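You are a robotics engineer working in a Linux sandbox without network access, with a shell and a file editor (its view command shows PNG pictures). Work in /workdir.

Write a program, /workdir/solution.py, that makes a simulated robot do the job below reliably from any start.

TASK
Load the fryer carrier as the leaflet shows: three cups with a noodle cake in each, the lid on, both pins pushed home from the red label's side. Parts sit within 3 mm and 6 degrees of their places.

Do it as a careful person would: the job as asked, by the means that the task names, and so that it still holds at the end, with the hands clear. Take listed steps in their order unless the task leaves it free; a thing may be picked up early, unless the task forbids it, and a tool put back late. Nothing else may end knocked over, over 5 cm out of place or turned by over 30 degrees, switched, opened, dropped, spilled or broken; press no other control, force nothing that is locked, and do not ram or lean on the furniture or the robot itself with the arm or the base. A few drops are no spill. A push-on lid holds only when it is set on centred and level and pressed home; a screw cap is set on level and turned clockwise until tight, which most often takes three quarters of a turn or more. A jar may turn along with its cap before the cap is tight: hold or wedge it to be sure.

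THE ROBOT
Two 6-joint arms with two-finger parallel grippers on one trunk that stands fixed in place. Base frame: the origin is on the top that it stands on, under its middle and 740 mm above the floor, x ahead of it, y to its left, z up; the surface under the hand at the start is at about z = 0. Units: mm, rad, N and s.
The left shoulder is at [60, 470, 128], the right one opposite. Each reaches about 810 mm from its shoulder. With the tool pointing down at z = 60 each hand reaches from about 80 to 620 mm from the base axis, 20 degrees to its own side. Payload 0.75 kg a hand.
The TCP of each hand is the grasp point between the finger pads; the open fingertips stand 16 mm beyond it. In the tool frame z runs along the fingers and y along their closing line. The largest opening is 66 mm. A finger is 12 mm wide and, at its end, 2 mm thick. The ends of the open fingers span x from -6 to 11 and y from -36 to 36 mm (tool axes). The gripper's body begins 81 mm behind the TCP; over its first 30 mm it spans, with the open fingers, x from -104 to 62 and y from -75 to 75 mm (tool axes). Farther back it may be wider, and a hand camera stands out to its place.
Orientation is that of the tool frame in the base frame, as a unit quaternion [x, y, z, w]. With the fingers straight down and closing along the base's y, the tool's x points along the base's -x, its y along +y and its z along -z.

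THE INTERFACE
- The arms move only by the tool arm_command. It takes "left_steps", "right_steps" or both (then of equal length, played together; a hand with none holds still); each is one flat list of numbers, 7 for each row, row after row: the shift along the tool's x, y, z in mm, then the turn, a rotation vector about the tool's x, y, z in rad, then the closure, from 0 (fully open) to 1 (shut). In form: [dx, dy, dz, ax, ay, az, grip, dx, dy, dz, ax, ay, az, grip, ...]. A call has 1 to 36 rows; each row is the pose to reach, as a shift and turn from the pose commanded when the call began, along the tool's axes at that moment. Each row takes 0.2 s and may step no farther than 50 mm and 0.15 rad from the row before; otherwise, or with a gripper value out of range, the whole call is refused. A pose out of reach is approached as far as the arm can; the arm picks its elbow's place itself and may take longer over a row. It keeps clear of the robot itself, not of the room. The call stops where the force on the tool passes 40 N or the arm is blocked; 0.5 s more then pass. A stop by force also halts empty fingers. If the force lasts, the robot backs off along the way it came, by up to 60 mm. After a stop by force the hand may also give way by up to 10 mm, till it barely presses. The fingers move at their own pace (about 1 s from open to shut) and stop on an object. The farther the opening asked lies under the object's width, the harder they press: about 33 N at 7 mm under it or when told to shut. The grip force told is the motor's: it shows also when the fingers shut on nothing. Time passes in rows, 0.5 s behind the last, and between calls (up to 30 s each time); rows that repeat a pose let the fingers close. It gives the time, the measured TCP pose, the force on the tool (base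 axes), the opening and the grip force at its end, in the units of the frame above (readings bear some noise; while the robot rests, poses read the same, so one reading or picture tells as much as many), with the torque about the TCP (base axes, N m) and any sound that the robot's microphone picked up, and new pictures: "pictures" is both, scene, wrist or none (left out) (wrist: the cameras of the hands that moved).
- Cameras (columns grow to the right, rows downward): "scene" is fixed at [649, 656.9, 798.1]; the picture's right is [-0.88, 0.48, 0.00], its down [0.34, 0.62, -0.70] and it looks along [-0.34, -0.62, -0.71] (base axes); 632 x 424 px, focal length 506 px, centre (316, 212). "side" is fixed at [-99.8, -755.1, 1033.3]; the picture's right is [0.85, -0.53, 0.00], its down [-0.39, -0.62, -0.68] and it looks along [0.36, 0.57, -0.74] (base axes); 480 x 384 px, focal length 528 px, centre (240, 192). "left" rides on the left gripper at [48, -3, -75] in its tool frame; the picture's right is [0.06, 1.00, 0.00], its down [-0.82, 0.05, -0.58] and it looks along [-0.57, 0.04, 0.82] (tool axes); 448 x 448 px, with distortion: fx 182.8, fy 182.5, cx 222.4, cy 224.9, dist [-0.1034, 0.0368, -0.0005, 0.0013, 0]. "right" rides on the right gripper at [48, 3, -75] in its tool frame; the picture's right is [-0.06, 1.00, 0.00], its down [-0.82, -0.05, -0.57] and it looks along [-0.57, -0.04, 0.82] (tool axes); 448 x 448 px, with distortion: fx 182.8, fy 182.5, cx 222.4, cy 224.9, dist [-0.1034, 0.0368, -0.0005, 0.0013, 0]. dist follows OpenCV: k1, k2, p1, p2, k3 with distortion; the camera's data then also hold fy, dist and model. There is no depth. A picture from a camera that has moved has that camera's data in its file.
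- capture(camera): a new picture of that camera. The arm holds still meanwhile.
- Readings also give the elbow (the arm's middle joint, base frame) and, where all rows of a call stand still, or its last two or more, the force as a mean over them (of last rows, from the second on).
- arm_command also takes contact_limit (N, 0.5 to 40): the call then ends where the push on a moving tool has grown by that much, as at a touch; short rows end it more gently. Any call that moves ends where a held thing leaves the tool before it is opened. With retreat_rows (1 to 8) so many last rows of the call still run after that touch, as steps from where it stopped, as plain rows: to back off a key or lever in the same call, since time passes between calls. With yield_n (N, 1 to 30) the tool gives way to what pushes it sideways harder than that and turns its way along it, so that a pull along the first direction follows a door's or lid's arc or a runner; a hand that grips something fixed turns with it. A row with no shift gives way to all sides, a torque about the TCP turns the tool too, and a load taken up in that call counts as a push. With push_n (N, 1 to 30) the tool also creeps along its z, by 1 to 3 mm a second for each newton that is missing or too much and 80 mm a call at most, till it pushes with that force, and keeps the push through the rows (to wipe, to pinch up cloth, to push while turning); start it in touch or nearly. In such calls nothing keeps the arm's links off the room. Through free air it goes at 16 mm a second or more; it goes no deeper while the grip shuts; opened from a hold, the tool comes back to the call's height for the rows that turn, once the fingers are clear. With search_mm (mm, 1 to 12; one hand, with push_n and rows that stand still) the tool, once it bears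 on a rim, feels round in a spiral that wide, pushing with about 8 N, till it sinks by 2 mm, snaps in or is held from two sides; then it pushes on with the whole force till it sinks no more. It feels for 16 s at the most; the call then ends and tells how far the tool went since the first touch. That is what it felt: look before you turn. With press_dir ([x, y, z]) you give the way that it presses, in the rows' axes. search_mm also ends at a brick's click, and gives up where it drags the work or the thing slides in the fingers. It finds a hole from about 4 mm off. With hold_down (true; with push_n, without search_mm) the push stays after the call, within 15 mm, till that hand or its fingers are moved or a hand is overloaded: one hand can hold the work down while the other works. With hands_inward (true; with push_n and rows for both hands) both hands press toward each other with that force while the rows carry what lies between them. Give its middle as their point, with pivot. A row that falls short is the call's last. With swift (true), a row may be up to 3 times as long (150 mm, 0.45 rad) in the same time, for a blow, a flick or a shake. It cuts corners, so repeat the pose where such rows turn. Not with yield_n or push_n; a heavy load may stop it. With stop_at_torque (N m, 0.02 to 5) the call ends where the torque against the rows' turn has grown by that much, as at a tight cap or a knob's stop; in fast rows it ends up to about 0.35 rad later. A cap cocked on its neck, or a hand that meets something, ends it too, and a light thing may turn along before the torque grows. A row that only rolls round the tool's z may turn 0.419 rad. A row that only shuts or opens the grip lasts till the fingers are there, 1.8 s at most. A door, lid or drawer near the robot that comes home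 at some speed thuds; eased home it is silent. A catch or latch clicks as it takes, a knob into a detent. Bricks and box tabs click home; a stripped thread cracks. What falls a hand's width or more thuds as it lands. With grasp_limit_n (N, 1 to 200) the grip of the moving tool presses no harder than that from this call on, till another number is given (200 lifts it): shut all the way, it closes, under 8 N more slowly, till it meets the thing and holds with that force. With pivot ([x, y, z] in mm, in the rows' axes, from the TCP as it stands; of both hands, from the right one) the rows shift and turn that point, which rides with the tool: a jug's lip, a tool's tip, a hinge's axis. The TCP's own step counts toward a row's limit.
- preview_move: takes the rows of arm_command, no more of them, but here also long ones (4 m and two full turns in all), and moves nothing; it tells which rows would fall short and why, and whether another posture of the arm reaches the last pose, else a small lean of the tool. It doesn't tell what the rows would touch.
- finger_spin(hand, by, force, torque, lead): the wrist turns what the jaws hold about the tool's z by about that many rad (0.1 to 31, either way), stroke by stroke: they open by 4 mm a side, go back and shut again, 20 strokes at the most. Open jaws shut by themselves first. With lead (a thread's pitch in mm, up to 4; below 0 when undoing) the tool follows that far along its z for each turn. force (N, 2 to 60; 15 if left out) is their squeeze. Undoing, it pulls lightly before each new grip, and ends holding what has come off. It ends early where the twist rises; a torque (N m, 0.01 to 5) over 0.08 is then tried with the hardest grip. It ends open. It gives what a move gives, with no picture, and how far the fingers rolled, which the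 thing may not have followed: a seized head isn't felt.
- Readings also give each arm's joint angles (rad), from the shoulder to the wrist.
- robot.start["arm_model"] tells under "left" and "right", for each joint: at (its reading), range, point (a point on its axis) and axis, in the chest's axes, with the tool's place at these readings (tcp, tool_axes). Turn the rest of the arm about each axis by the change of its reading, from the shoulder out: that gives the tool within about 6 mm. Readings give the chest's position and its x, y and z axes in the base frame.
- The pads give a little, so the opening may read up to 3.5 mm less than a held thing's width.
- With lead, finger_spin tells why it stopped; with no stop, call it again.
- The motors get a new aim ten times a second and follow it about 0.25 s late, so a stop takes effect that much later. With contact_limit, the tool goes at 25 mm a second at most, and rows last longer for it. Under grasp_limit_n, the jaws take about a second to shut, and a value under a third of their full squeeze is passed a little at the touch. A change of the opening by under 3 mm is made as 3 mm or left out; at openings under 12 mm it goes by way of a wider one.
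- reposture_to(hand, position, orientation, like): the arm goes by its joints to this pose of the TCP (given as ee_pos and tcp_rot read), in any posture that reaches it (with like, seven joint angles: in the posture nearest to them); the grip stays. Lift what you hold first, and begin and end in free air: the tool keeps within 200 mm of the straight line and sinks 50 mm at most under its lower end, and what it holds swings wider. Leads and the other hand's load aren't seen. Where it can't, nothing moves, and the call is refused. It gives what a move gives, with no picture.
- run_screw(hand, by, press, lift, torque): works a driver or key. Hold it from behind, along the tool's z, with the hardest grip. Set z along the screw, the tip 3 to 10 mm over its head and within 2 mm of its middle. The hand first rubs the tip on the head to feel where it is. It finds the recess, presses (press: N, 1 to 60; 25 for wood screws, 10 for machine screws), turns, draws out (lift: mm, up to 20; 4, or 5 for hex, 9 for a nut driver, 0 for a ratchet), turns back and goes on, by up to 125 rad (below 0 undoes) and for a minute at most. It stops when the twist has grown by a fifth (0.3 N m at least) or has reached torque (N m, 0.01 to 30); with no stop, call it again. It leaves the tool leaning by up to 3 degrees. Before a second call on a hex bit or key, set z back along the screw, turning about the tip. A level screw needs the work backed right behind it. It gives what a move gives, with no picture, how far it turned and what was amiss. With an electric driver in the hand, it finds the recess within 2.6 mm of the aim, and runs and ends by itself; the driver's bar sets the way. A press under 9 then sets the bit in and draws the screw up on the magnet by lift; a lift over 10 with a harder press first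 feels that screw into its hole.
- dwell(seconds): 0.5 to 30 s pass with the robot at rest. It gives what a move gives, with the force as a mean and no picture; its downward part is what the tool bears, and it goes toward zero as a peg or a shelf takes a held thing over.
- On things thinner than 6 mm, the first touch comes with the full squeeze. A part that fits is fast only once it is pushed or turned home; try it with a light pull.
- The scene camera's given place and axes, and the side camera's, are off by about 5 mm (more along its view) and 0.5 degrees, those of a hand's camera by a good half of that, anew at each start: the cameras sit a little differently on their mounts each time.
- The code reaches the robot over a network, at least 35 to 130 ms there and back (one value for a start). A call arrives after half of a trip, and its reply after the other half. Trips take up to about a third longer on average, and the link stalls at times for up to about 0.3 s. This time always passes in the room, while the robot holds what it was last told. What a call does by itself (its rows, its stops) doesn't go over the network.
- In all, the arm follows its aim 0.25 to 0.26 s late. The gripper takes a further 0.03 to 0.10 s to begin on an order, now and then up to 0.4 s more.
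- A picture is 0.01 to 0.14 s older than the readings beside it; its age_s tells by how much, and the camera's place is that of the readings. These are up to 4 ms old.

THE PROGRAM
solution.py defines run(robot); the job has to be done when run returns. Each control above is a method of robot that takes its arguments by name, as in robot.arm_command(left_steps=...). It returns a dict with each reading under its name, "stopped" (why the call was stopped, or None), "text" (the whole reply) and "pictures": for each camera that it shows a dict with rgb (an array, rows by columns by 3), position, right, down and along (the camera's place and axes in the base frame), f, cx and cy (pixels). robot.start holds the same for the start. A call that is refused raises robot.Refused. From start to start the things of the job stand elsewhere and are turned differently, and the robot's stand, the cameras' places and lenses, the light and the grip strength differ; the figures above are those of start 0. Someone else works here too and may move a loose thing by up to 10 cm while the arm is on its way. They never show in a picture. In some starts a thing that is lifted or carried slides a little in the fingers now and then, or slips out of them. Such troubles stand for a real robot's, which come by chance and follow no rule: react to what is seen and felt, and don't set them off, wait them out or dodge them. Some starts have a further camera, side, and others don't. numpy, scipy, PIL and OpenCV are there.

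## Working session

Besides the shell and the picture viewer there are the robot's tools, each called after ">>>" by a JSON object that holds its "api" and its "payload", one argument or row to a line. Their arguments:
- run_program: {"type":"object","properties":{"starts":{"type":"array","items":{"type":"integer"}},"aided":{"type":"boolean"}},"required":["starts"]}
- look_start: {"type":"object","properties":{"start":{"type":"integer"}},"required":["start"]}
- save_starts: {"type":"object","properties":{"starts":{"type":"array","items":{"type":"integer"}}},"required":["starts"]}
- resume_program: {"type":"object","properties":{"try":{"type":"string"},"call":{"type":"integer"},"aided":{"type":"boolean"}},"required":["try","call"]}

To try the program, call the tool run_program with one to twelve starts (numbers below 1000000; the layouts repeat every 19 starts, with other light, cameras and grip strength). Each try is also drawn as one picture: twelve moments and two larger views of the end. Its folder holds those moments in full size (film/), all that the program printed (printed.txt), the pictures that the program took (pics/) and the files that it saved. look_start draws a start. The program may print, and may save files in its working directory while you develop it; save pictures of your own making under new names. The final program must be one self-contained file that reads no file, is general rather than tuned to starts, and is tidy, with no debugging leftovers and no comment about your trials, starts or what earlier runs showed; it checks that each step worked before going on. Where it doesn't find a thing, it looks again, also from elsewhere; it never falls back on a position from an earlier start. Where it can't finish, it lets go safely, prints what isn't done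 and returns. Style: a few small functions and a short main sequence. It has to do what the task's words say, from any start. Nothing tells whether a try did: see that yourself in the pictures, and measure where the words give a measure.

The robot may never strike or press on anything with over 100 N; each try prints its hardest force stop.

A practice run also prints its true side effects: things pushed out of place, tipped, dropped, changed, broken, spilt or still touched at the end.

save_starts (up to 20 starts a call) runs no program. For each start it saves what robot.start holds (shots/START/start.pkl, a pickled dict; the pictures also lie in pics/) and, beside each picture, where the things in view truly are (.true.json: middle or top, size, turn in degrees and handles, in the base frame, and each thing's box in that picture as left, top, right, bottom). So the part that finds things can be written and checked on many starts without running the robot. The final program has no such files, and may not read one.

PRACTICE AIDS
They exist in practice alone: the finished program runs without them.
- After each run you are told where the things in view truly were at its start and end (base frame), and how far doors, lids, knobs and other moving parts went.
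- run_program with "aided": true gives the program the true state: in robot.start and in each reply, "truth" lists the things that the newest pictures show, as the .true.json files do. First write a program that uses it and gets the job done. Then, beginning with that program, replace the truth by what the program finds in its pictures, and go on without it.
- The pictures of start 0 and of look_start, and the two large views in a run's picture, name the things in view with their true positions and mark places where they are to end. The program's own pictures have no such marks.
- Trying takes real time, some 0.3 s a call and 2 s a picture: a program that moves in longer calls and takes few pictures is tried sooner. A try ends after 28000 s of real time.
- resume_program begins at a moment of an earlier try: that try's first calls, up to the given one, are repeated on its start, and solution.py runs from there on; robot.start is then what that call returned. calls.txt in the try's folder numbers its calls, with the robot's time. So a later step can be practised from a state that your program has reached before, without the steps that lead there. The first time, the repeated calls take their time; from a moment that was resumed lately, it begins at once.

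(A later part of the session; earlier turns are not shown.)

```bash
                 if thing.holder is cell.carrier and abs(thing.seat[1, 3] - y) < 20), None)


def is_in_place(cell, view, thing):
    if thing.kind is CAKE:
        top = carry(inv(view.camera()) @ thing.pose(), circle(np.array((0, 0, 36)), 12)[:, :3])
        return view.yellow()[view.cells(top)].mean() > 0.5
    pose, score = cell.measure(view, thing, thing.pose(), spread(1.5, 1.5))
    return score > GOOD - 0.05 and norm((pose - thing.pose())[:3, 3]) < 5


def set_in(cell, kind, y, height):
    """Bring a cup, a cake or the lid to its place in the carrier, and check that it sits there."""
    seat = flat(0, y, height)
    arm = fetch(cell, kind, raised(seat, 25 * (kind is CAKE)), cell.arms)
    thing, entry = arm.load, GRASPS[kind].entry
    turn = best_turn(cell, arm, thing, cell.carrier.pose() @ raised(seat, 25 * (kind is CAKE)), inv(thing.seat))[1]

    def goal(above=0, aside=0):
        return cell.carrier.pose() @ flat(aside, 0, above) @ seat @ turn @ inv(thing.seat)

    cell.go_above(arm, goal(0, -70 * (kind is LID)))
    look(cell, arm, cell.carrier)
    arm.slide(goal(max(entry + 10, arm.pose()[2, 3] - goal()[2, 3] - 15 if kind is LID else 0)), 15)
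    if kind is LID:
        arm.slide(goal(entry + 10), 15)
    look(cell, arm, cell.carrier)
    arm.settle(goal(entry), (0.8, 0.8, 3), 10)
    if kind is CAKE:
        release = goal(RIM + 3.5 - carry(goal(), hand_points(40))[:, 2].min())
        arrived = lower(arm, release) and arm.pose()[2, 3] > release[2, 3] - 2 or arm.settle(release, (2, 2, 1.5), 5)
    else:
        arrived = lower(arm, goal(-1), 3)
        check_load(cell, arm, cell.capture(arm))
        arrived = arrived and (inv(cell.carrier.pose()) @ thing.pose())[2, 3] < height + 4
    cell.carrier.loosen(1, 0.5)
    if not arrived:
        raise Setback(f"the {kind.name} doesn't go in")
    thing.attach(cell.carrier, seat @ turn)
    let_go(arm)
    if not is_in_place(cell, look(cell, arm, cell.carrier), thing):
        thing.lose()
        raise Setback(f"the {kind.name} doesn't sit in its place")


def best_brace(cell, arm, y, pusher, grip):
    """The easiest grip on the lid's knob that leaves room for the hand with the pin: its effort and the grip."""
    poses = [cell.carrier.pose() @ raised(pin_seat(y, depth), up) @ grip for depth, up in ((22, 0), (-20, 70))]
    hulls = np.vstack([pusher.hull(pusher.solve(pose), GRASPS[PIN].opening) for pose in poses
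                       if pusher.solve(pose) is not None])
    grips = [flat(0, -14 * np.sign(y), RIM - 4) @ grip_on(LID, pitch, y < 0) for pitch in PITCHES]
    return min(((effort(cell, arm, cell.carrier.pose() @ grip, 40, cell.known(LID) + cell.known(CUP), hulls), grip)
                for grip in grips), key=lambda option: option[0])


def choose_pusher(cell, y):
    options = [(np.inf, None)]
    for arm, pitch in itertools.product(cell.arms, PITCHES[:4]):
        grip = grip_on(PIN, pitch)
        cost = effort(cell, arm, cell.carrier.pose() @ pin_seat(y, 22) @ grip, GRASPS[PIN].opening)
        if cost < np.inf:
            options.append((cost + best_brace(cell, cell.other(arm), y, arm, grip)[0], arm))
    pusher = min(options, key=lambda option: option[0])[1]
    if not pusher:
        raise Setback("a post is out of reach")
    return pusher


def brace(cell, arm, grip):
    """Grip the lid's knob and hold the carrier down by it."""
    cell.go_above(arm, cell.carrier.pose() @ grip)
    arm.set_fingers(GRASPS[LID].opening)
    look(cell, arm, cell.carrier)
    pose = cell.carrier.pose() @ grip
    arm.slide(raised(pose, 35), 15)
    arm.settle(raised(pose, 30), (2, 2, 4))
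    lower(arm, pose, 2)
    arm.bracing = True
    arm.set_fingers(0)
    if abs(arm.gap - GRASPS[LID].width) > 3:
        raise Setback("the lid's knob was missed")
    arm.send([np.zeros(6)] * 10, push_n=25, hold_down=True, press_dir=[float(v) for v in -arm.pose()[2, :3]])
    cell.carrier.loosen(6, 1.5)


def unbrace(arm):
    if arm.bracing:
        arm.set_fingers(GRASPS[LID].opening)
        arm.bracing = False
        arm.rise(CRUISE - 10)


def insert_pin(cell, arm, y):
    """Feed the pin into its post, look by look, until the gripper can span its head and the post."""
    pin = arm.load

    def goal(depth):
        return cell.carrier.pose() @ pin_seat(y, depth) @ inv(pin.seat)

    cell.go_above(arm, goal(-20))
    look(cell, arm, cell.carrier)
    arm.slide(raised(goal(-20), 12), 15)
    arm.slide(goal(-12), 6)
    look(cell, arm, cell.carrier)
    arm.settle(goal(-3), (1.5, 1.5, 0.8), 8, carry(pin.seat, (PIN_TIP, 0, 0)))
    depths = [-3]
    try:
        while depths[-1] < 20 and (len(depths) < 4 or depths[-1] > depths[-4] + 2.5):
            arm.slide(goal(depths[-1] + 6), 3)
            look(cell, arm, cell.carrier)
            depths.append((inv(cell.carrier.pose()) @ pin.pose())[0, 3] + 8 + PIN_TIP)
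        if depths[-1] < 11:
            raise Setback("the pin doesn't go in")
    except Setback:
        arm.slide(flat(*cell.carrier.pose()[:2, 0] * -(depths[-1] + 18)) @ arm.pose(), 4)
        raise
    pin.attach(cell.carrier, pin_seat(y, depths[-1]))
    let_go(arm)


def squeeze_pin(cell, pin, y):
    """Push the pin home with one finger on its head and the other behind the post, above the hole."""
    span = PIN_HEAD - pin.seat[0, 3] + 8
    grips = [frame((8 - span / 2, y, HOLE), (tilt, 0, 0)) @ frame(turn=(0, -0.11, 0))
             @ hand_down((0, 0, 3), heading) @ frame((-3.5, 0, -16))
             for tilt in np.linspace(-0.6, 0.6, 9) for heading in (-np.pi / 2, np.pi / 2)]
    cost, arm, grip = min(((effort(cell, arm, cell.carrier.pose() @ grip, OPEN, [pin]), arm, grip)
                           for arm in cell.arms for grip in grips), key=lambda option: option[0])
    if cost == np.inf:
        raise Setback("a pin is out of reach")
    cell.go_above(arm, cell.carrier.pose() @ grip)
    arm.set_fingers(OPEN)
    look(cell, arm, cell.carrier)
    arm.slide(raised(cell.carrier.pose() @ grip, 25), 15)
    look(cell, arm, cell.carrier)
    pose = cell.carrier.pose() @ grip
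    arm.settle(raised(pose, 14), (1, 1, 2))
    lower(arm, pose, 0.8)
    arm.settle(pose, (1.5, 1.5, 0.9), 5)
    arm.set_fingers(0, 200)
    arm.send([np.zeros(6)] * 3)
    gap = arm.gap
    arm.set_fingers(min(gap + 12, OPEN))
    arm.rise(pose[2, 3] + 45, 8)
    cell.carrier.loosen(4, 2)
    view = look(cell, arm, cell.carrier)
    pose, score = cell.measure(view, pin, cell.carrier.pose() @ pin_seat(y), spread((6, 1, 1), 2))
    if score < GOOD:
        pin.lose()
        raise Setback("the pin has left its post")
    pin.seat = flat((inv(cell.carrier.pose()) @ pose)[0, 3], y, HOLE)
    if not 38 < gap < 41.5 or pin.seat[0, 3] < pin_seat(y)[0, 3] - 2:
        raise Setback("the pin is not home")


def lock(cell, y):
    if not seated(cell, PIN, y):
        pusher = fetch(cell, PIN, pin_seat(y, 22), [choose_pusher(cell, y)])
        holder = cell.other(pusher)
        cost, grip = best_brace(cell, holder, y, pusher, inv(pusher.load.seat))
        if cost < np.inf:
            brace(cell, holder, grip)
        insert_pin(cell, pusher, y)
        cell.park(pusher)
        unbrace(holder)
    squeeze_pin(cell, seated(cell, PIN, y), y)


def get_ready(cell):
    views = look_around(cell, cell.arms)
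    identify(cell, views, (CARRIER, LEAFLET))
    find_missing(cell, (), (CARRIER,))
    for arm in cell.arms:
        calibrate(cell, arm)
    identify(cell, views, (DISH,))
    find_missing(cell, views)


def recover(cell):
    """Get the hands clear and find whatever has been lost."""
    views = []
    for arm in sorted(cell.arms, key=lambda arm: arm.bracing):
        if arm.load and abs(arm.gap - GRASPS[arm.load.kind].width) >= 6:
            arm.load.lose()
            arm.load = None
        unbrace(arm)
        if not arm.load and arm.gap < 30:
            arm.set_fingers(45)
        if arm.pose()[2, 3] < CRUISE + 20:
            arm.rise(CRUISE + 40)
            views.append(cell.capture(arm))
    find_missing(cell, views)


def attempt(cell, step, *arguments):
    for tries_left in range(5, -1, -1):
        try:
            return step(cell, *arguments)
        except Setback as trouble:
            print("Setback:", trouble)
            if not tries_left:
                raise
            recover(cell)


def run(robot):
    cell = Cell(robot)
    for arm in cell.arms:
        find_fingers(cell, arm, View(robot.start["pictures"][arm.side], arm))
    steps = [("finding the parts", get_ready),
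             *[(f"cup {k}", set_in, CUP, y, FLOOR) for k, y in enumerate(WELLS, 1)],
             *[(f"cake {k}", set_in, CAKE, y, FLOOR + 3.5) for k, y in enumerate(WELLS, 1)],
             ("lid", set_in, LID, 0, RIM),
             *[(f"pin {k}", lock, y) for k, y in enumerate(POSTS, 1)]]
    try:
        while steps:
            attempt(cell, *steps[0][1:])
            print("Done:", steps.pop(0)[0])
    except Setback:
        print("Not done:", ", ".join(step[0] for step in steps))
        for arm in cell.arms:
            empty_hand(cell, arm)
    for arm in cell.arms:
        cell.park(arm)
E
cat > dev.py <<'E'
# ---- development aids
import pickle, time as _time, builtins, sys, os, inspect
REC=[]; OVER=[0]; QUIET=[False]; MOVES=[]; CAMS={}; TRUTH=[None]; CELL=[None]
LOG=open('log.txt','w'); T0=_time.process_time()
def print(*a,**k):
    if not QUIET[0]: builtins.print(*a,**k,file=LOG,flush=True)
    if a and str(a[0]).startswith(('Setback','Not done','CRASH')): builtins.print('[%d]'%(len(REC)-1),*[str(x)[:150] for x in a])
    if a and str(a[0]).startswith('Done') and not QUIET[0]: builtins.print('   call',len(REC)-1,'cpu %.0f'%(_time.process_time()-T0),tr(),file=LOG,flush=True)
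def tr(): return ' '.join('%s(%d,%d,%d|%d,%d)'%(t['name'][-4:].strip(),*t['centre'],t['yaw'],t['tilt']) for t in TRUTH[0] or [] if t['centre'][2]>24 and 'leaf' not in t['name'])
class Tap:
    def __init__(s,robot):
        s.robot=robot; s.start=robot.start; s.Refused=robot.Refused; s.n=0; s.pre=[]
        if robot.start.get('time_s',1)>0.01 and os.path.exists('/workdir/resume.txt'):
            run,n=open('/workdir/resume.txt').read().split()
            s.pre=pickle.load(open(f'/workdir/runs/{run}/rec.pkl','rb'))[:int(n)+1]; s.start=s.pre[0][2]
        REC.append(('start',{},s.start)); TRUTH[0]=s.start.get('truth')
    def __getattr__(s,name):
        f=getattr(s.robot,name)
        def call(**k):
            s.n+=1; QUIET[0]=s.n<len(s.pre)
            if QUIET[0]: assert s.pre[s.n][0]==name,('desync',s.n)
            r=s.pre[s.n][2] if QUIET[0] else f(**k); REC.append((name,k,r))
            if r.get('truth') and r.get('pictures'): TRUTH[0]=r['truth']
            x=[l[:200] for l in r['text'].split('\n') if not l.startswith(('left_','right_','chest','time','truth','left joints','right joints','pictures','stops so far','taken'))]
            if x or r['stopped']: print('   [%d]'%s.n,x or r['stopped'])
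            return r
        return call
np.set_printoptions(precision=1,suppress=True,linewidth=200)
def show(e): return '%s %s'%(np.round(e[:3],1),np.round(np.degrees(e[3:]),1))
_follow=Arm.follow
def follow_logged(self,course,**k):
    q0,p0=self.joints,self.play.copy()
    try: _follow(self,course,**k)
    finally: MOVES.append((len(REC)-1,self.side,q0,p0,np.array(course),self.joints,self.softness(self.joints)))
Arm.follow=follow_logged
_settle=Arm.settle
def settle_logged(self,pose,*a,**k):
    n=len(REC); r=_settle(self,pose,*a,**k); print('  settle',r,len(REC)-n,show(gap_between(self.pose(),pose))); return r
Arm.settle=settle_logged
_fing=Arm.set_fingers
def fing_logged(self,o,*a):
    _fing(self,o,*a)
    if o==0 or abs(self.gap-o)>2: print('  fingers [%d]'%(len(REC)-1),self.side,o,self.gap,self.cell.reply[self.side+'_finger_force'])
Arm.set_fingers=fing_logged
_lower=lower
def lower(arm,pose,*a):
    n=len(REC); r=_lower(arm,pose,*a); print('  lower [%d]'%(len(REC)-1),r,len(REC)-n,show(gap_between(arm.pose(),pose)),arm.cell.reply[arm.side+'_force']); return r
_pick=pick
def pick(cell,plan):
    g=plan.thing.pose()@plan.grip
    print('PICK [%d]'%(len(REC)-1),plan.thing.kind.name,plan.arm.side,'cost %.1f'%plan.cost,g[:3,3],'pitch %.2f'%np.arccos(-g[2,2]),plan.arm.solve(g)); return _pick(cell,plan)
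_capture=Cell.capture
def capture_logged(self,c):
    v=_capture(self,c); v.call=len(REC)-1; return v
Cell.capture=capture_logged
_fit=View.fit
def fit_logged(self,outline_at,layer,guess,cov):
    f=_fit(self,outline_at,layer,guess,cov)
    fr=sys._getframe(1); th=fr.f_locals.get('thing'); name=th.kind.name if th else '-'
    cam=self.camera(); OVER[0]+=1; call=getattr(self,'call',0); CAMS[call]=cam
    print('  fit %d [%d] %s %s %.2f len %d moved %s at %s'%(OVER[0],call,fr.f_code.co_name[:4],name,f.score,f.length,show(gap_between(cam@f.pose,cam@guess)),np.round((cam@f.pose)[:3,3],1)))
    if QUIET[0]: return f
    im=cv2.resize(self.picture['rgb'],None,fx=2,fy=2,interpolation=cv2.INTER_CUBIC)
    o=outline_at(f.pose); X=carry(f.pose,o[:,:3])
    for u in self.project(X[self.shows(X)]): cv2.circle(im,tuple(int(v) for v in np.round(u*2+.5)),1,(255,0,255),-1)
    cv2.putText(im,'%d %s %.2f'%(OVER[0],name,f.score),(5,25),0,.8,(255,255,0),2)
    os.makedirs('ov',exist_ok=True); cv2.imwrite('ov/%03d.jpg'%OVER[0],im[:700,:,::-1] if self.arm else im[:,:,::-1],[1,80])
    return f
View.fit=fit_logged
def truth_pose(t):
    n=t['name']; c=np.array(t['centre']); a=np.radians(t['yaw'])
    if 'fryer' in n: return CARRIER,flat(c[0],c[1],0,a+np.pi/2)@flat(-74.5,0)
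    if 'cup' in n: return CUP,flat(c[0],c[1],c[2]-23)
    if 'noodle' in n: return CAKE,flat(c[0],c[1],c[2]-18)
    if 'lid' in n: return LID,flat(c[0],c[1],c[2]-15.5,a+np.pi/2)
    if 'pin' in n: return PIN,flat(c[0],c[1],c[2],a+np.pi/2)@flat(-17,0)
    if 'dish' in n: return DISH,flat(c[0],c[1],0,a+np.pi/2)
    if 'leaflet' in n: return LEAFLET,flat(c[0],c[1],0,a+np.pi/2)
    return None,None
if os.path.exists('/workdir/stub_identify'):
    def identify(cell,views,kinds=None):
        T=[t for v in views for t in REC[v.call][2].get('truth',[])]
        for t in T[::-1]:
            k,p=truth_pose(t)
            free=[x for x in cell.things if x.kind is k and not x.found]
            if k in kinds and free and p[2,3]<12 and all(norm((o.pose()-p)[:2,3])>20 for o in cell.known(k)): free[0].put(p,4,3)
_run=run
_cell=Cell.__init__
def cell_init(self,r): _cell(self,r); CELL[0]=self
Cell.__init__=cell_init
def run(robot):
    try: _run(Tap(robot))
    except Exception:
        import traceback; print('CRASH'); print(traceback.format_exc()); raise
    finally:
        pickle.dump(REC,open('rec.pkl','wb')); pickle.dump((MOVES,CAMS,CELL[0].belief.state),open('moves.pkl','wb'))
E
touch stub_identify; ./build.sh dev.py
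cat > plan_test.py <<'E'
import sys,time; from replay import *; from tools import *
os.chdir('/tmp'); m=module('/workdir/solution.py')
for s in map(int,sys.argv[1:]):
    class Rb: start=load(s)
    cell=m.Cell(Rb); t0=time.time()
    for t in truth(s):
        k,p=m.truth_pose(t); f=[x for x in cell.things if x.kind is k and not x.found]
        if f: f[0].put(p,1,1)
    out=[]; C=cell.carrier.pose()
    def do(kind,seat,arms,final):
        loose=[t for t in cell.known(kind) if not t.holder]
        if not loose: out.append('NONE'); return
        pl=min((m.plan_move(cell,t,t.pose(),C@seat,arms) for t in loose),key=lambda p:p.cost); txt=''
        if not pl.arm:
            try: pl,spot=m.plan_relay(cell,loose,C@seat,arms)
            except m.Setback: out.append(kind.name+':FAIL'); return
            txt='(%s%.0f>%d,%d)'%(pl.arm.side[0],pl.cost,*spot[:2,3]); pl.thing.put(spot,1,1); pl=m.plan_move(cell,pl.thing,spot,C@seat,arms)
        out.append('%s:%s%s%.1f/%.1f'%(kind.name[:3],txt,pl.arm.side[0],pl.cost,np.arccos(-pl.grip[2,2]))); pl.thing.attach(cell.carrier,final); return pl
    for y in m.WELLS: do(m.CUP,m.flat(0,y,m.FLOOR),cell.arms,m.flat(0,y,m.FLOOR))
    for y in m.WELLS: do(m.CAKE,m.flat(0,y,m.FLOOR+28),cell.arms,m.flat(0,y,m.FLOOR+3))
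    do(m.LID,m.flat(0,0,m.RIM),cell.arms,m.flat(0,0,m.RIM))
    for y in m.POSTS:
        try: pu=m.choose_pusher(cell,y)
        except m.Setback: out.append('NOPUSHER'); continue
        pl=do(m.PIN,m.pin_seat(y,22),[pu],m.pin_seat(y))
        if pl: c,g=m.best_brace(cell,cell.other(pu),y,pu,pl.grip); out.append('b%.1f/%.1f'%(c,np.arccos(-g[2,2])))
    print(s,' '.join(out),'%.0fs'%(time.time()-t0),flush=True)
E
export OMP_NUM_THREADS=1 OPENBLAS_NUM_THREADS=1; (timeout 560 python3 plan_test.py 0 2 4 6 8 10 12 14 16 18 > /tmp/pa.txt 2>&1 & timeout 560 python3 plan_test.py 1 3 5 7 9 11 13 15 17 > /tmp/pb.txt 2>&1; wait); cat /tmp/pa.txt /tmp/pb.txt
```

```text
0 cup:r1.3/0.0 cup:l1.1/0.0 cup:l1.2/0.0 cak:r1.9/0.0 cak:r3.1/0.3 cak:r4.2/0.6 lid:l1.2/0.0 NOPUSHER NOPUSHER 10s
2 cup:l1.1/0.0 cup:l1.4/0.0 cup:l3.1/0.3 cak:l5.4/0.8 cak:l5.4/0.9 cak:r4.4/0.6 lid:l1.2/0.0 NOPUSHER NOPUSHER 7s
4 cup:l1.7/0.3 cup:l1.2/0.0 cup:l1.2/0.0 cak:r1.9/0.0 cak:r2.7/0.3 cak:r3.9/0.6 lid:l1.2/0.0 NOPUSHER NOPUSHER 11s
6 cup:l2.4/0.5 cup:l1.9/0.3 cup:l1.5/0.0 cak:l3.2/0.6 cak:r3.8/0.5 cak:r3.5/0.5 lid:l2.7/0.5 NOPUSHER NOPUSHER 7s
8 cup:r1.6/0.3 cup:l1.6/0.3 cup:l2.3/0.5 cak:r1.9/0.0 cak:r2.9/0.3 cak:r3.8/0.6 lid:l2.0/0.3 NOPUSHER NOPUSHER 10s
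10 cup:l1.7/0.3 cup:l1.2/0.0 cup:l1.2/0.0 cak:r1.9/0.0 cak:r2.8/0.3 cak:r3.8/0.6 lid:l1.5/0.0 NOPUSHER NOPUSHER 11s
12 cup:l1.6/0.0 cup:l1.2/0.0 cup:l1.2/0.0 cak:r2.3/0.0 cak:r3.1/0.5 cak:r4.7/0.5 lid:l1.8/0.0 NOPUSHER NOPUSHER 10s
14 cup:l1.6/0.3 cup:l1.3/0.0 cup:l2.7/0.3 cak:r2.5/0.3 cak:r3.3/0.5 cak:r5.2/0.8 lid:l1.3/0.0 NOPUSHER NOPUSHER 12s
16 cup:l1.2/0.0 cup:l1.2/0.0 cup:l1.2/0.0 cak:r2.4/0.3 cak:r3.2/0.5 cak:r5.3/0.8 lid:l1.3/0.0 NOPUSHER NOPUSHER 10s
18 cup:l2.2/0.5 cup:l1.7/0.3 cup:l2.0/0.0 cak:r2.5/0.0 cak:r3.0/0.5 cak:r4.8/0.6 lid:l2.0/0.3 NOPUSHER NOPUSHER 10s
1 cup:l1.2/0.0 cup:l1.2/0.0 cup:l1.2/0.0 cak:r3.0/0.5 cak:r4.3/0.8 cak:r6.2/0.9 lid:l1.2/0.0 NOPUSHER NOPUSHER 8s
3 cup:r1.6/0.0 cup:l1.9/0.3 cup:l1.1/0.0 cak:r2.0/0.0 cak:r3.1/0.3 cak:r4.3/0.6 lid:l2.4/0.3 NOPUSHER NOPUSHER 10s
5 cup:r1.2/0.0 cup:l1.7/0.3 cup:l1.2/0.0 cak:r1.9/0.0 cak:r2.4/0.3 cak:r3.7/0.5 lid:l3.3/0.3 NOPUSHER NOPUSHER 10s
7 cup:l1.3/0.0 cup:l1.1/0.0 cup:l1.2/0.0 cak:r2.7/0.3 cak:r4.0/0.5 cak:l4.5/0.6 lid:FAIL NOPUSHER NOPUSHER 17s
9 cup:l1.1/0.0 cup:l1.2/0.0 cup:l1.2/0.0 cak:r3.0/0.5 cak:l3.0/0.5 cak:l5.0/0.6 lid:l1.2/0.0 NOPUSHER NOPUSHER 8s
11 cup:l1.2/0.0 cup:l1.2/0.0 cup:l1.3/0.0 cak:r2.5/0.3 cak:r3.2/0.5 cak:r5.0/0.8 lid:l1.2/0.0 NOPUSHER NOPUSHER 10s
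13 cup:l1.6/0.3 cup:l1.2/0.0 cup:l2.2/0.3 cak:r3.0/0.5 cak:r4.2/0.6 cak:r5.4/0.9 lid:l1.4/0.0 NOPUSHER NOPUSHER 9s
15 cup:l1.6/0.3 cup:l1.1/0.0 cup:l2.7/0.3 cak:r1.9/0.0 cak:r2.9/0.3 cak:r4.2/0.6 lid:l1.3/0.0 NOPUSHER NOPUSHER 11s
17 cup:l1.1/0.0 cup:l1.2/0.0 cup:l2.5/0.3 cak:r3.1/0.5 cak:r4.2/0.8 cak:l4.7/0.6 lid:l1.3/0.0 NOPUSHER NOPUSHER 9s
```

```bash
cd /workdir && ls && wc -l src/*.py && cat src/p0_geometry.py src/p1_shapes.py
```

```text
a1.py
a2.py
a3.py
a4.py
a5.py
a6.py
a7.py
a8.py
b1.py
b2.py
b3.py
b4.py
b5.py
build.sh
cams6.pkl
dev.py
ex2.py
exp.py
fits.pkl
fr.pkl
gc.pkl
gf.pkl
kin.py
lag.pkl
ov
pics
plan_test.py
replay.py
resume.txt
runs
rv.py
shots
sol_006.py
sol_007.py
solution.py
src
start0
stub_identify
tools.py
v
vis.py
   82 src/p0_geometry.py
  201 src/p1_shapes.py
  176 src/p2_view.py
   72 src/p3_belief.py
  169 src/p4_arm.py
  150 src/p5_cell.py
   59 src/p6_search.py
  197 src/p7_moves.py
  232 src/p8_job.py
 1338 total
"""Load the fryer carrier: three cups, a cake in each, the lid, both pins.

Every part is a wire model that is fitted to the edges in the pictures. The fits feed one
Kalman filter, which holds the parts' places and the errors of the arms and their cameras.
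Units are mm and rad; poses are 4 x 4 matrices.
"""
import collections
import functools
import itertools

import cv2
import numpy as np
from numpy.linalg import inv, norm
from scipy.spatial.distance import cdist
from scipy.spatial.transform import Rotation

RANDOM = np.random.default_rng(0)


class Setback(Exception):
    """A step did not work out."""


# ---------------------------------------------------------------- poses

def frame(shift=(0, 0, 0), turn=(0, 0, 0)):
    pose = np.eye(4)
    pose[:3, :3] = cv2.Rodrigues(np.array(turn, float))[0]
    pose[:3, 3] = shift
    return pose


def flat(x, y, z=0, yaw=0):
    return frame((x, y, z), (0, 0, yaw))


def twist(step):
    return frame(step[:3], step[3:])


def turn_of(pose):
    return Rotation.from_matrix(pose[:3, :3]).as_rotvec()


def step_of(pose):
    return np.r_[pose[:3, 3], turn_of(pose)]


def gap_between(pose, start):
    """Shift and turn from start to pose, in the outer frame's axes."""
    return np.r_[pose[:3, 3] - start[:3, 3], turn_of(pose @ inv(start))]


def carry(pose, points):
    return np.asarray(points) @ pose[:3, :3].T + pose[:3, 3]


def raised(pose, height):
    return flat(0, 0, height) @ pose


def yaw_of(pose):
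    return np.arctan2(pose[1, 0], pose[0, 0])


def spread(shift, degrees):
    """Covariance of a pose that is unsure by so many mm and degrees along and about each axis."""
    return np.diag(np.r_[np.broadcast_to(shift, 3), np.radians(np.broadcast_to(degrees, 3))] ** 2)


def moved_spread(pose, cov):
    """A covariance of steps in a thing's own frame, as one of steps in the outer frame."""
    turn = pose[:3, :3]
    change = np.block([[turn, np.cross(pose[:3, 3], turn.T).T], [np.zeros((3, 3)), turn]])
    return change @ cov @ change.T


def hand_down(point, yaw, pitch=0):
    """Fingers down at a point, the camera looking along yaw, the tips swung forward by pitch."""
    return flat(*point, yaw) @ frame(turn=(0, np.pi - pitch, 0))


# ---------------------------------------------------------------- shapes
# An outline is an array of short strokes: the middle of each, then its direction times its length.

WELLS, POSTS = (-68, 0, 68), (-112, 112)
FLOOR, DECK, POST_TOP, HOLE = 7.6, 23, 79.4, 67.5
CUP_HEIGHT, CAKE_HEIGHT, PIN_HEAD, PIN_TIP = 46, 36, 12, 46
RIM, SHANK = FLOOR + CUP_HEIGHT, PIN_TIP - PIN_HEAD
FINGER = np.array([(15.4, 20.9, -23.4), (8.4, 0.27, 16.1), (-1.55, 0.07, 15.4), (-27, 7.1, -53.9)])


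def path(corners, stroke=3.0):
    parts = []
    for a, b in itertools.pairwise(np.array(corners, float)):
        count = max(1, round(norm(b - a) / stroke))
        middles = a + np.outer((np.arange(count) + 0.5) / count, b - a)
        parts.append(np.c_[middles, np.tile((b - a) / count, (count, 1))])
    return np.vstack(parts)


def rectangle(x, y, z, half_x, half_y, stroke=3.0):
    signs = ((1, 1), (1, -1), (-1, -1), (-1, 1), (1, 1))
    return path([(x + a * half_x, y + b * half_y, z) for a, b in signs], stroke)


def circle(centre, radius, axis=(0, 0, 1), count=56):
    u = np.cross(axis, (0, 1, 0)) / norm(axis)
    v = np.cross(axis, u) / norm(axis)
    angle = np.arange(count)[:, None] * 2 * np.pi / count
    return np.c_[centre + radius * (np.cos(angle) * u + np.sin(angle) * v),
                 2 * np.pi * radius / count * (np.cos(angle) * v - np.sin(angle) * u)]


def flanks(a, b, radius, eye, end_radius=None):
    """The two lines that bound a rod as seen from eye."""
    a, b = np.array(a, float), np.array(b, float)
    axis = (b - a) / norm(b - a)
    toward = eye - a - axis * ((eye - a) @ axis)
    cos = min(radius / norm(toward), 0.99)
    toward /= norm(toward)
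    sides = [cos * toward + s * np.sqrt(1 - cos ** 2) * np.cross(axis, toward) for s in (-1, 1)]
    return np.vstack([path([a + radius * s, b + (end_radius or radius) * s], 2.5) for s in sides])


def rod(a, b, radius, eye):
    parts = [flanks(a, b, radius, eye)]
    for end, outward in ((a, np.subtract(a, b)), (b, np.subtract(b, a))):
        rim = circle(np.array(end), radius, outward, round(2 * radius))
        sight = eye - rim[:, :3]
        parts.append(rim[(sight @ outward > 0) | ((sight * (rim[:, :3] - end)).sum(1) > 0)])
    return np.vstack(parts)


def block(x, y, half_x, half_y, low, high):
    return (x - half_x, y - half_y, low), (x + half_x, y + half_y, high)


def drum(radius, low, high, x=0, y=0):
    return [block(x, y, radius * np.cos(a), radius * np.sin(a), low, high) for a in (0.3, 0.62, 0.95, 1.27)]


def hidden(points, eye, blocks, margin):
    """Which points have one of the blocks, grown by margin, between them and the eye."""
    blocks = np.array(blocks, float)[:, :, None]
    sight = eye - points + 1e-9
    a, b = (blocks[:, 0] - margin - points) / sight, (blocks[:, 1] + margin - points) / sight
    enter, leave = np.minimum(a, b).max(2), np.maximum(a, b).min(2)
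    return ((leave > np.maximum(enter, 0)) & (enter < 1)).any(0)


def distance_to(points, blocks):
    blocks = np.array(blocks, float)[:, :, None]
    beyond = np.maximum(blocks[:, 0] - points, points - blocks[:, 1])
    return (norm(np.maximum(beyond, 0), axis=2) + np.minimum(beyond.max(2), 0)).min(0)


def corners_of(blocks, spacing=35):
    grids = [itertools.product(*[np.linspace(a, b, int((b - a) / spacing) + 2) for a, b in zip(*one)])
             for one in blocks]
    return np.array([point for grid in grids for point in grid])


def unhidden(outline, eye, blocks):
    return outline[~hidden(outline[:, :3], eye, blocks, -0.15)]


CARRIER_BODY = [block(0, 0, 42, 130, FLOOR - 3, FLOOR), block(0, 0, 42, 104.2, FLOOR, DECK),
                *[block(0, y, 8, 8, FLOOR, POST_TOP - 4.2) for y in POSTS],
                *[block(0, y, 5.1, 5.1, FLOOR, POST_TOP) for y in POSTS]]
CARRIER_HANDLE = [block(80, 0, 38, 42, 10, 35), block(133, 0, 22, 12, 27, 67), block(170, 0, 20, 12, 48, 86)]
KNOB = [block(0, 0, 7.7, 28.7, 4, 31)]
HAND = [block(0, 0, 12, 25, -20, 16), block(0, 0, 28, 45, -81, -20), block(0, 0, 65, 75, -220, -81)]


def carrier_outline(eye):
    """x runs from the label's side to the handle, y along the wells."""
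    plate = rectangle(0, 0, FLOOR, 42, 130)
    parts = [plate[abs(plate[:, 1]) > 104], rectangle(0, 0, DECK, 42, 104.2),
             rod((116.4, 0, 38), (183.3, 0, 75.7), 12.1, eye)]
    parts += [circle(np.array((0, y, DECK)), 28.6) for y in WELLS]
    for y in POSTS:
        side = np.sign(y)
        parts += [rectangle(0, y, POST_TOP, 5.1, 5.1, 2), rectangle(0, y, POST_TOP - 4.2, 8, 8, 2),
                  flanks((42, 40 * side, 13), (73.5, 40 * side, 13), 2, eye),
                  flanks((73.5, 40 * side, 13), (116.4, 12 * side, 38), 2, eye)]
        for x in (-8, 8):
            parts.append(circle(np.array((x, y, HOLE)), 3.3, (1, 0, 0), 14))
            parts += [path([(x, y + d, FLOOR), (x, y + d, POST_TOP - 4.2)]) for d in (-8, 8)]
    return unhidden(np.vstack(parts), eye, CARRIER_BODY)


def cup_outline(eye):
    top = np.array((0, 0, CUP_HEIGHT))
    foot, floor = circle(np.array((0, 0, 1.5)), 27.3), circle(np.array((0, 0, 3.5)), 24.8)
    through_top = floor[:, :2] + (eye[:2] - floor[:, :2]) * (CUP_HEIGHT - 3.5) / (eye[2] - 3.5)
    parts = [circle(top, 28.1), circle(top, 25.8), floor[norm(through_top, axis=1) < 24.5],
             foot[(foot[:, :2] * (eye[:2] - foot[:, :2])).sum(1) > 0]]
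    if norm(eye[:2]) > 35:
        parts.append(flanks((0, 0, 3), (0, 0, 42), 28.1, eye))
    return np.vstack(parts)


def cake_outline(eye):
    """Only what bounds the cake against its ground: it has no sharp edges of its own."""
    top, foot = circle(np.array((0, 0, 31)), 23), circle(np.array((0, 0, 4)), 23)
    facing = (top[:, :2] * (eye[:2] - top[:, :2])).sum(1) > 0
    sides = [flanks((0, 0, 4), (0, 0, 31), 23, eye)] if facing.any() else []
    return np.vstack([top[~facing], foot[facing], *sides])


def lid_outline(eye):
    """y runs along the lid."""
    parts = [rectangle(0, 0, 4, 31.9, 129), rectangle(0, 0, 4, 24.6, 93.8), rectangle(0, 0, 31, 7.7, 28.7, 2),
             rectangle(0, 0, 5.5, 7.7, 28.7, 2), *[rectangle(0, y, 4, 9, 9, 2) for y in POSTS]]
    parts += [path([(x, y, 5.5), (x, y, 31)]) for x in (-7.7, 7.7) for y in (-28.7, 28.7)]
    return unhidden(np.vstack(parts), eye, KNOB)


def pin_outline(eye):
    """x runs from the middle of the eight-sided head to the tip."""
    angle = np.pi / 8 + np.arange(9) * np.pi / 4
    corner = 9.6 * np.c_[0 * angle, np.cos(angle), np.sin(angle)]
    facing = ((eye - corner[:8]) * (corner[:8] + corner[1:])).sum(1) > 0
    half = np.array((PIN_HEAD - 0.3, 0, 0))
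    shank = np.vstack([flanks(half, (PIN_TIP - 5, 0, 0), 2.7, eye),
                       flanks((PIN_TIP - 5, 0, 0), (PIN_TIP, 0, 0), 2.7, eye, 0.8),
                       path([(PIN_TIP, -0.8, 0), (PIN_TIP, 0.8, 0)])])
    parts = [unhidden(shank, eye, [block(0, 0, PIN_HEAD, 8, -8, 8)])]
    for k in range(8):
        if facing[k] or facing[k - 1]:
            parts.append(path([corner[k] - half, corner[k] + half], 2.5))
        parts += [path(corner[k:k + 2] + s * half, 2.5) for s in (-1, 1) if facing[k] != (s * eye[0] > PIN_HEAD)]
    return np.vstack(parts)


def dish_outline(eye):
    return rectangle(0, 0, 16, 124, 94, 6)


def leaflet_outline(eye):
    return path([(-96, -210, 0), (-96, 210, 0), (39, 210, 265), (39, -210, 265), (-96, -210, 0)], 8)


def finger_outline(gap):
    ridge, tip, heel, root = FINGER
    one = path([0.6 * ridge + 0.4 * tip, tip, heel, 0.15 * heel + 0.85 * root], 1.5) + (0, gap / 2, 0, 0, 0, 0)
    return np.vstack([one, one * (1, -1, 1, 1, -1, 1)])


@functools.cache
def hand_points(gap):
    """Points on the outside of the gripper, in its tool frame."""
    ridge, tip, heel, root = FINGER
    rims = path([(27, 30, -50), ridge, tip + (0, 2, 0), heel + (0, 2, 0), (-12, 20, -23), (-27, 30, -54)], 8)
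    one = np.vstack([rims, path([(25, 7, -45), tip, heel, root], 8)])[:, :3] + (0, gap / 2, 0)
    body = corners_of([((-104, -75, -111), (62, 75, -81)), ((30, -22, -95), (70, 22, -65))], 22)
    return np.vstack([one, one * (1, -1, 1), body])


class Kind:
    """A sort of thing. It looks the same at so many turns round its upright; mark is a point of its colour."""

    def __init__(self, name, outline, blocks, turns, mark=(0, 0, 0), colour=None, rest=0.0):
        self.name, self.outline, self.blocks, self.turns = name, outline, blocks, turns
        self.mark, self.colour, self.rest = np.array(mark, float), colour, rest
        self.layer = "yellow" if outline is cake_outline else "plain"
        self.points = corners_of(blocks)
        self.radius = norm(self.points, axis=1).max()


ROUND = 24
CARRIER = Kind("carrier", carrier_outline, CARRIER_BODY + CARRIER_HANDLE, 1, (150, 0, 57), "red")
CUP = Kind("cup", cup_outline, drum(28, 0, CUP_HEIGHT), ROUND)
CAKE = Kind("cake", cake_outline, drum(22.5, 0, CAKE_HEIGHT), ROUND, (0, 0, 20), "yellow", 4)
LID = Kind("lid", lid_outline, KNOB + [block(0, 0, 32, 129, 0, 4)], 2, (0, 0, 22), "red")
PIN = Kind("pin", pin_outline, [block(0, 0, PIN_HEAD, 9, -9, 9), block(29, 0, 17, 2.7, -2.7, 2.7)], 1,
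           colour="yellow", rest=9)
DISH = Kind("dish", dish_outline, [block(0, 0, 125, 95, 0, 3), *[block(x, 0, 3, 95, 0, 16) for x in (-122, 122)],
                                   *[block(0, y, 125, 3, 0, 16) for y in (-92, 92)]], 2)
LEAFLET = Kind("leaflet", leaflet_outline,
               [block(z / 3.9, 0, 96 - z / 3.9, 210, z, z + 27) for z in range(0, 260, 27)], 1)
```

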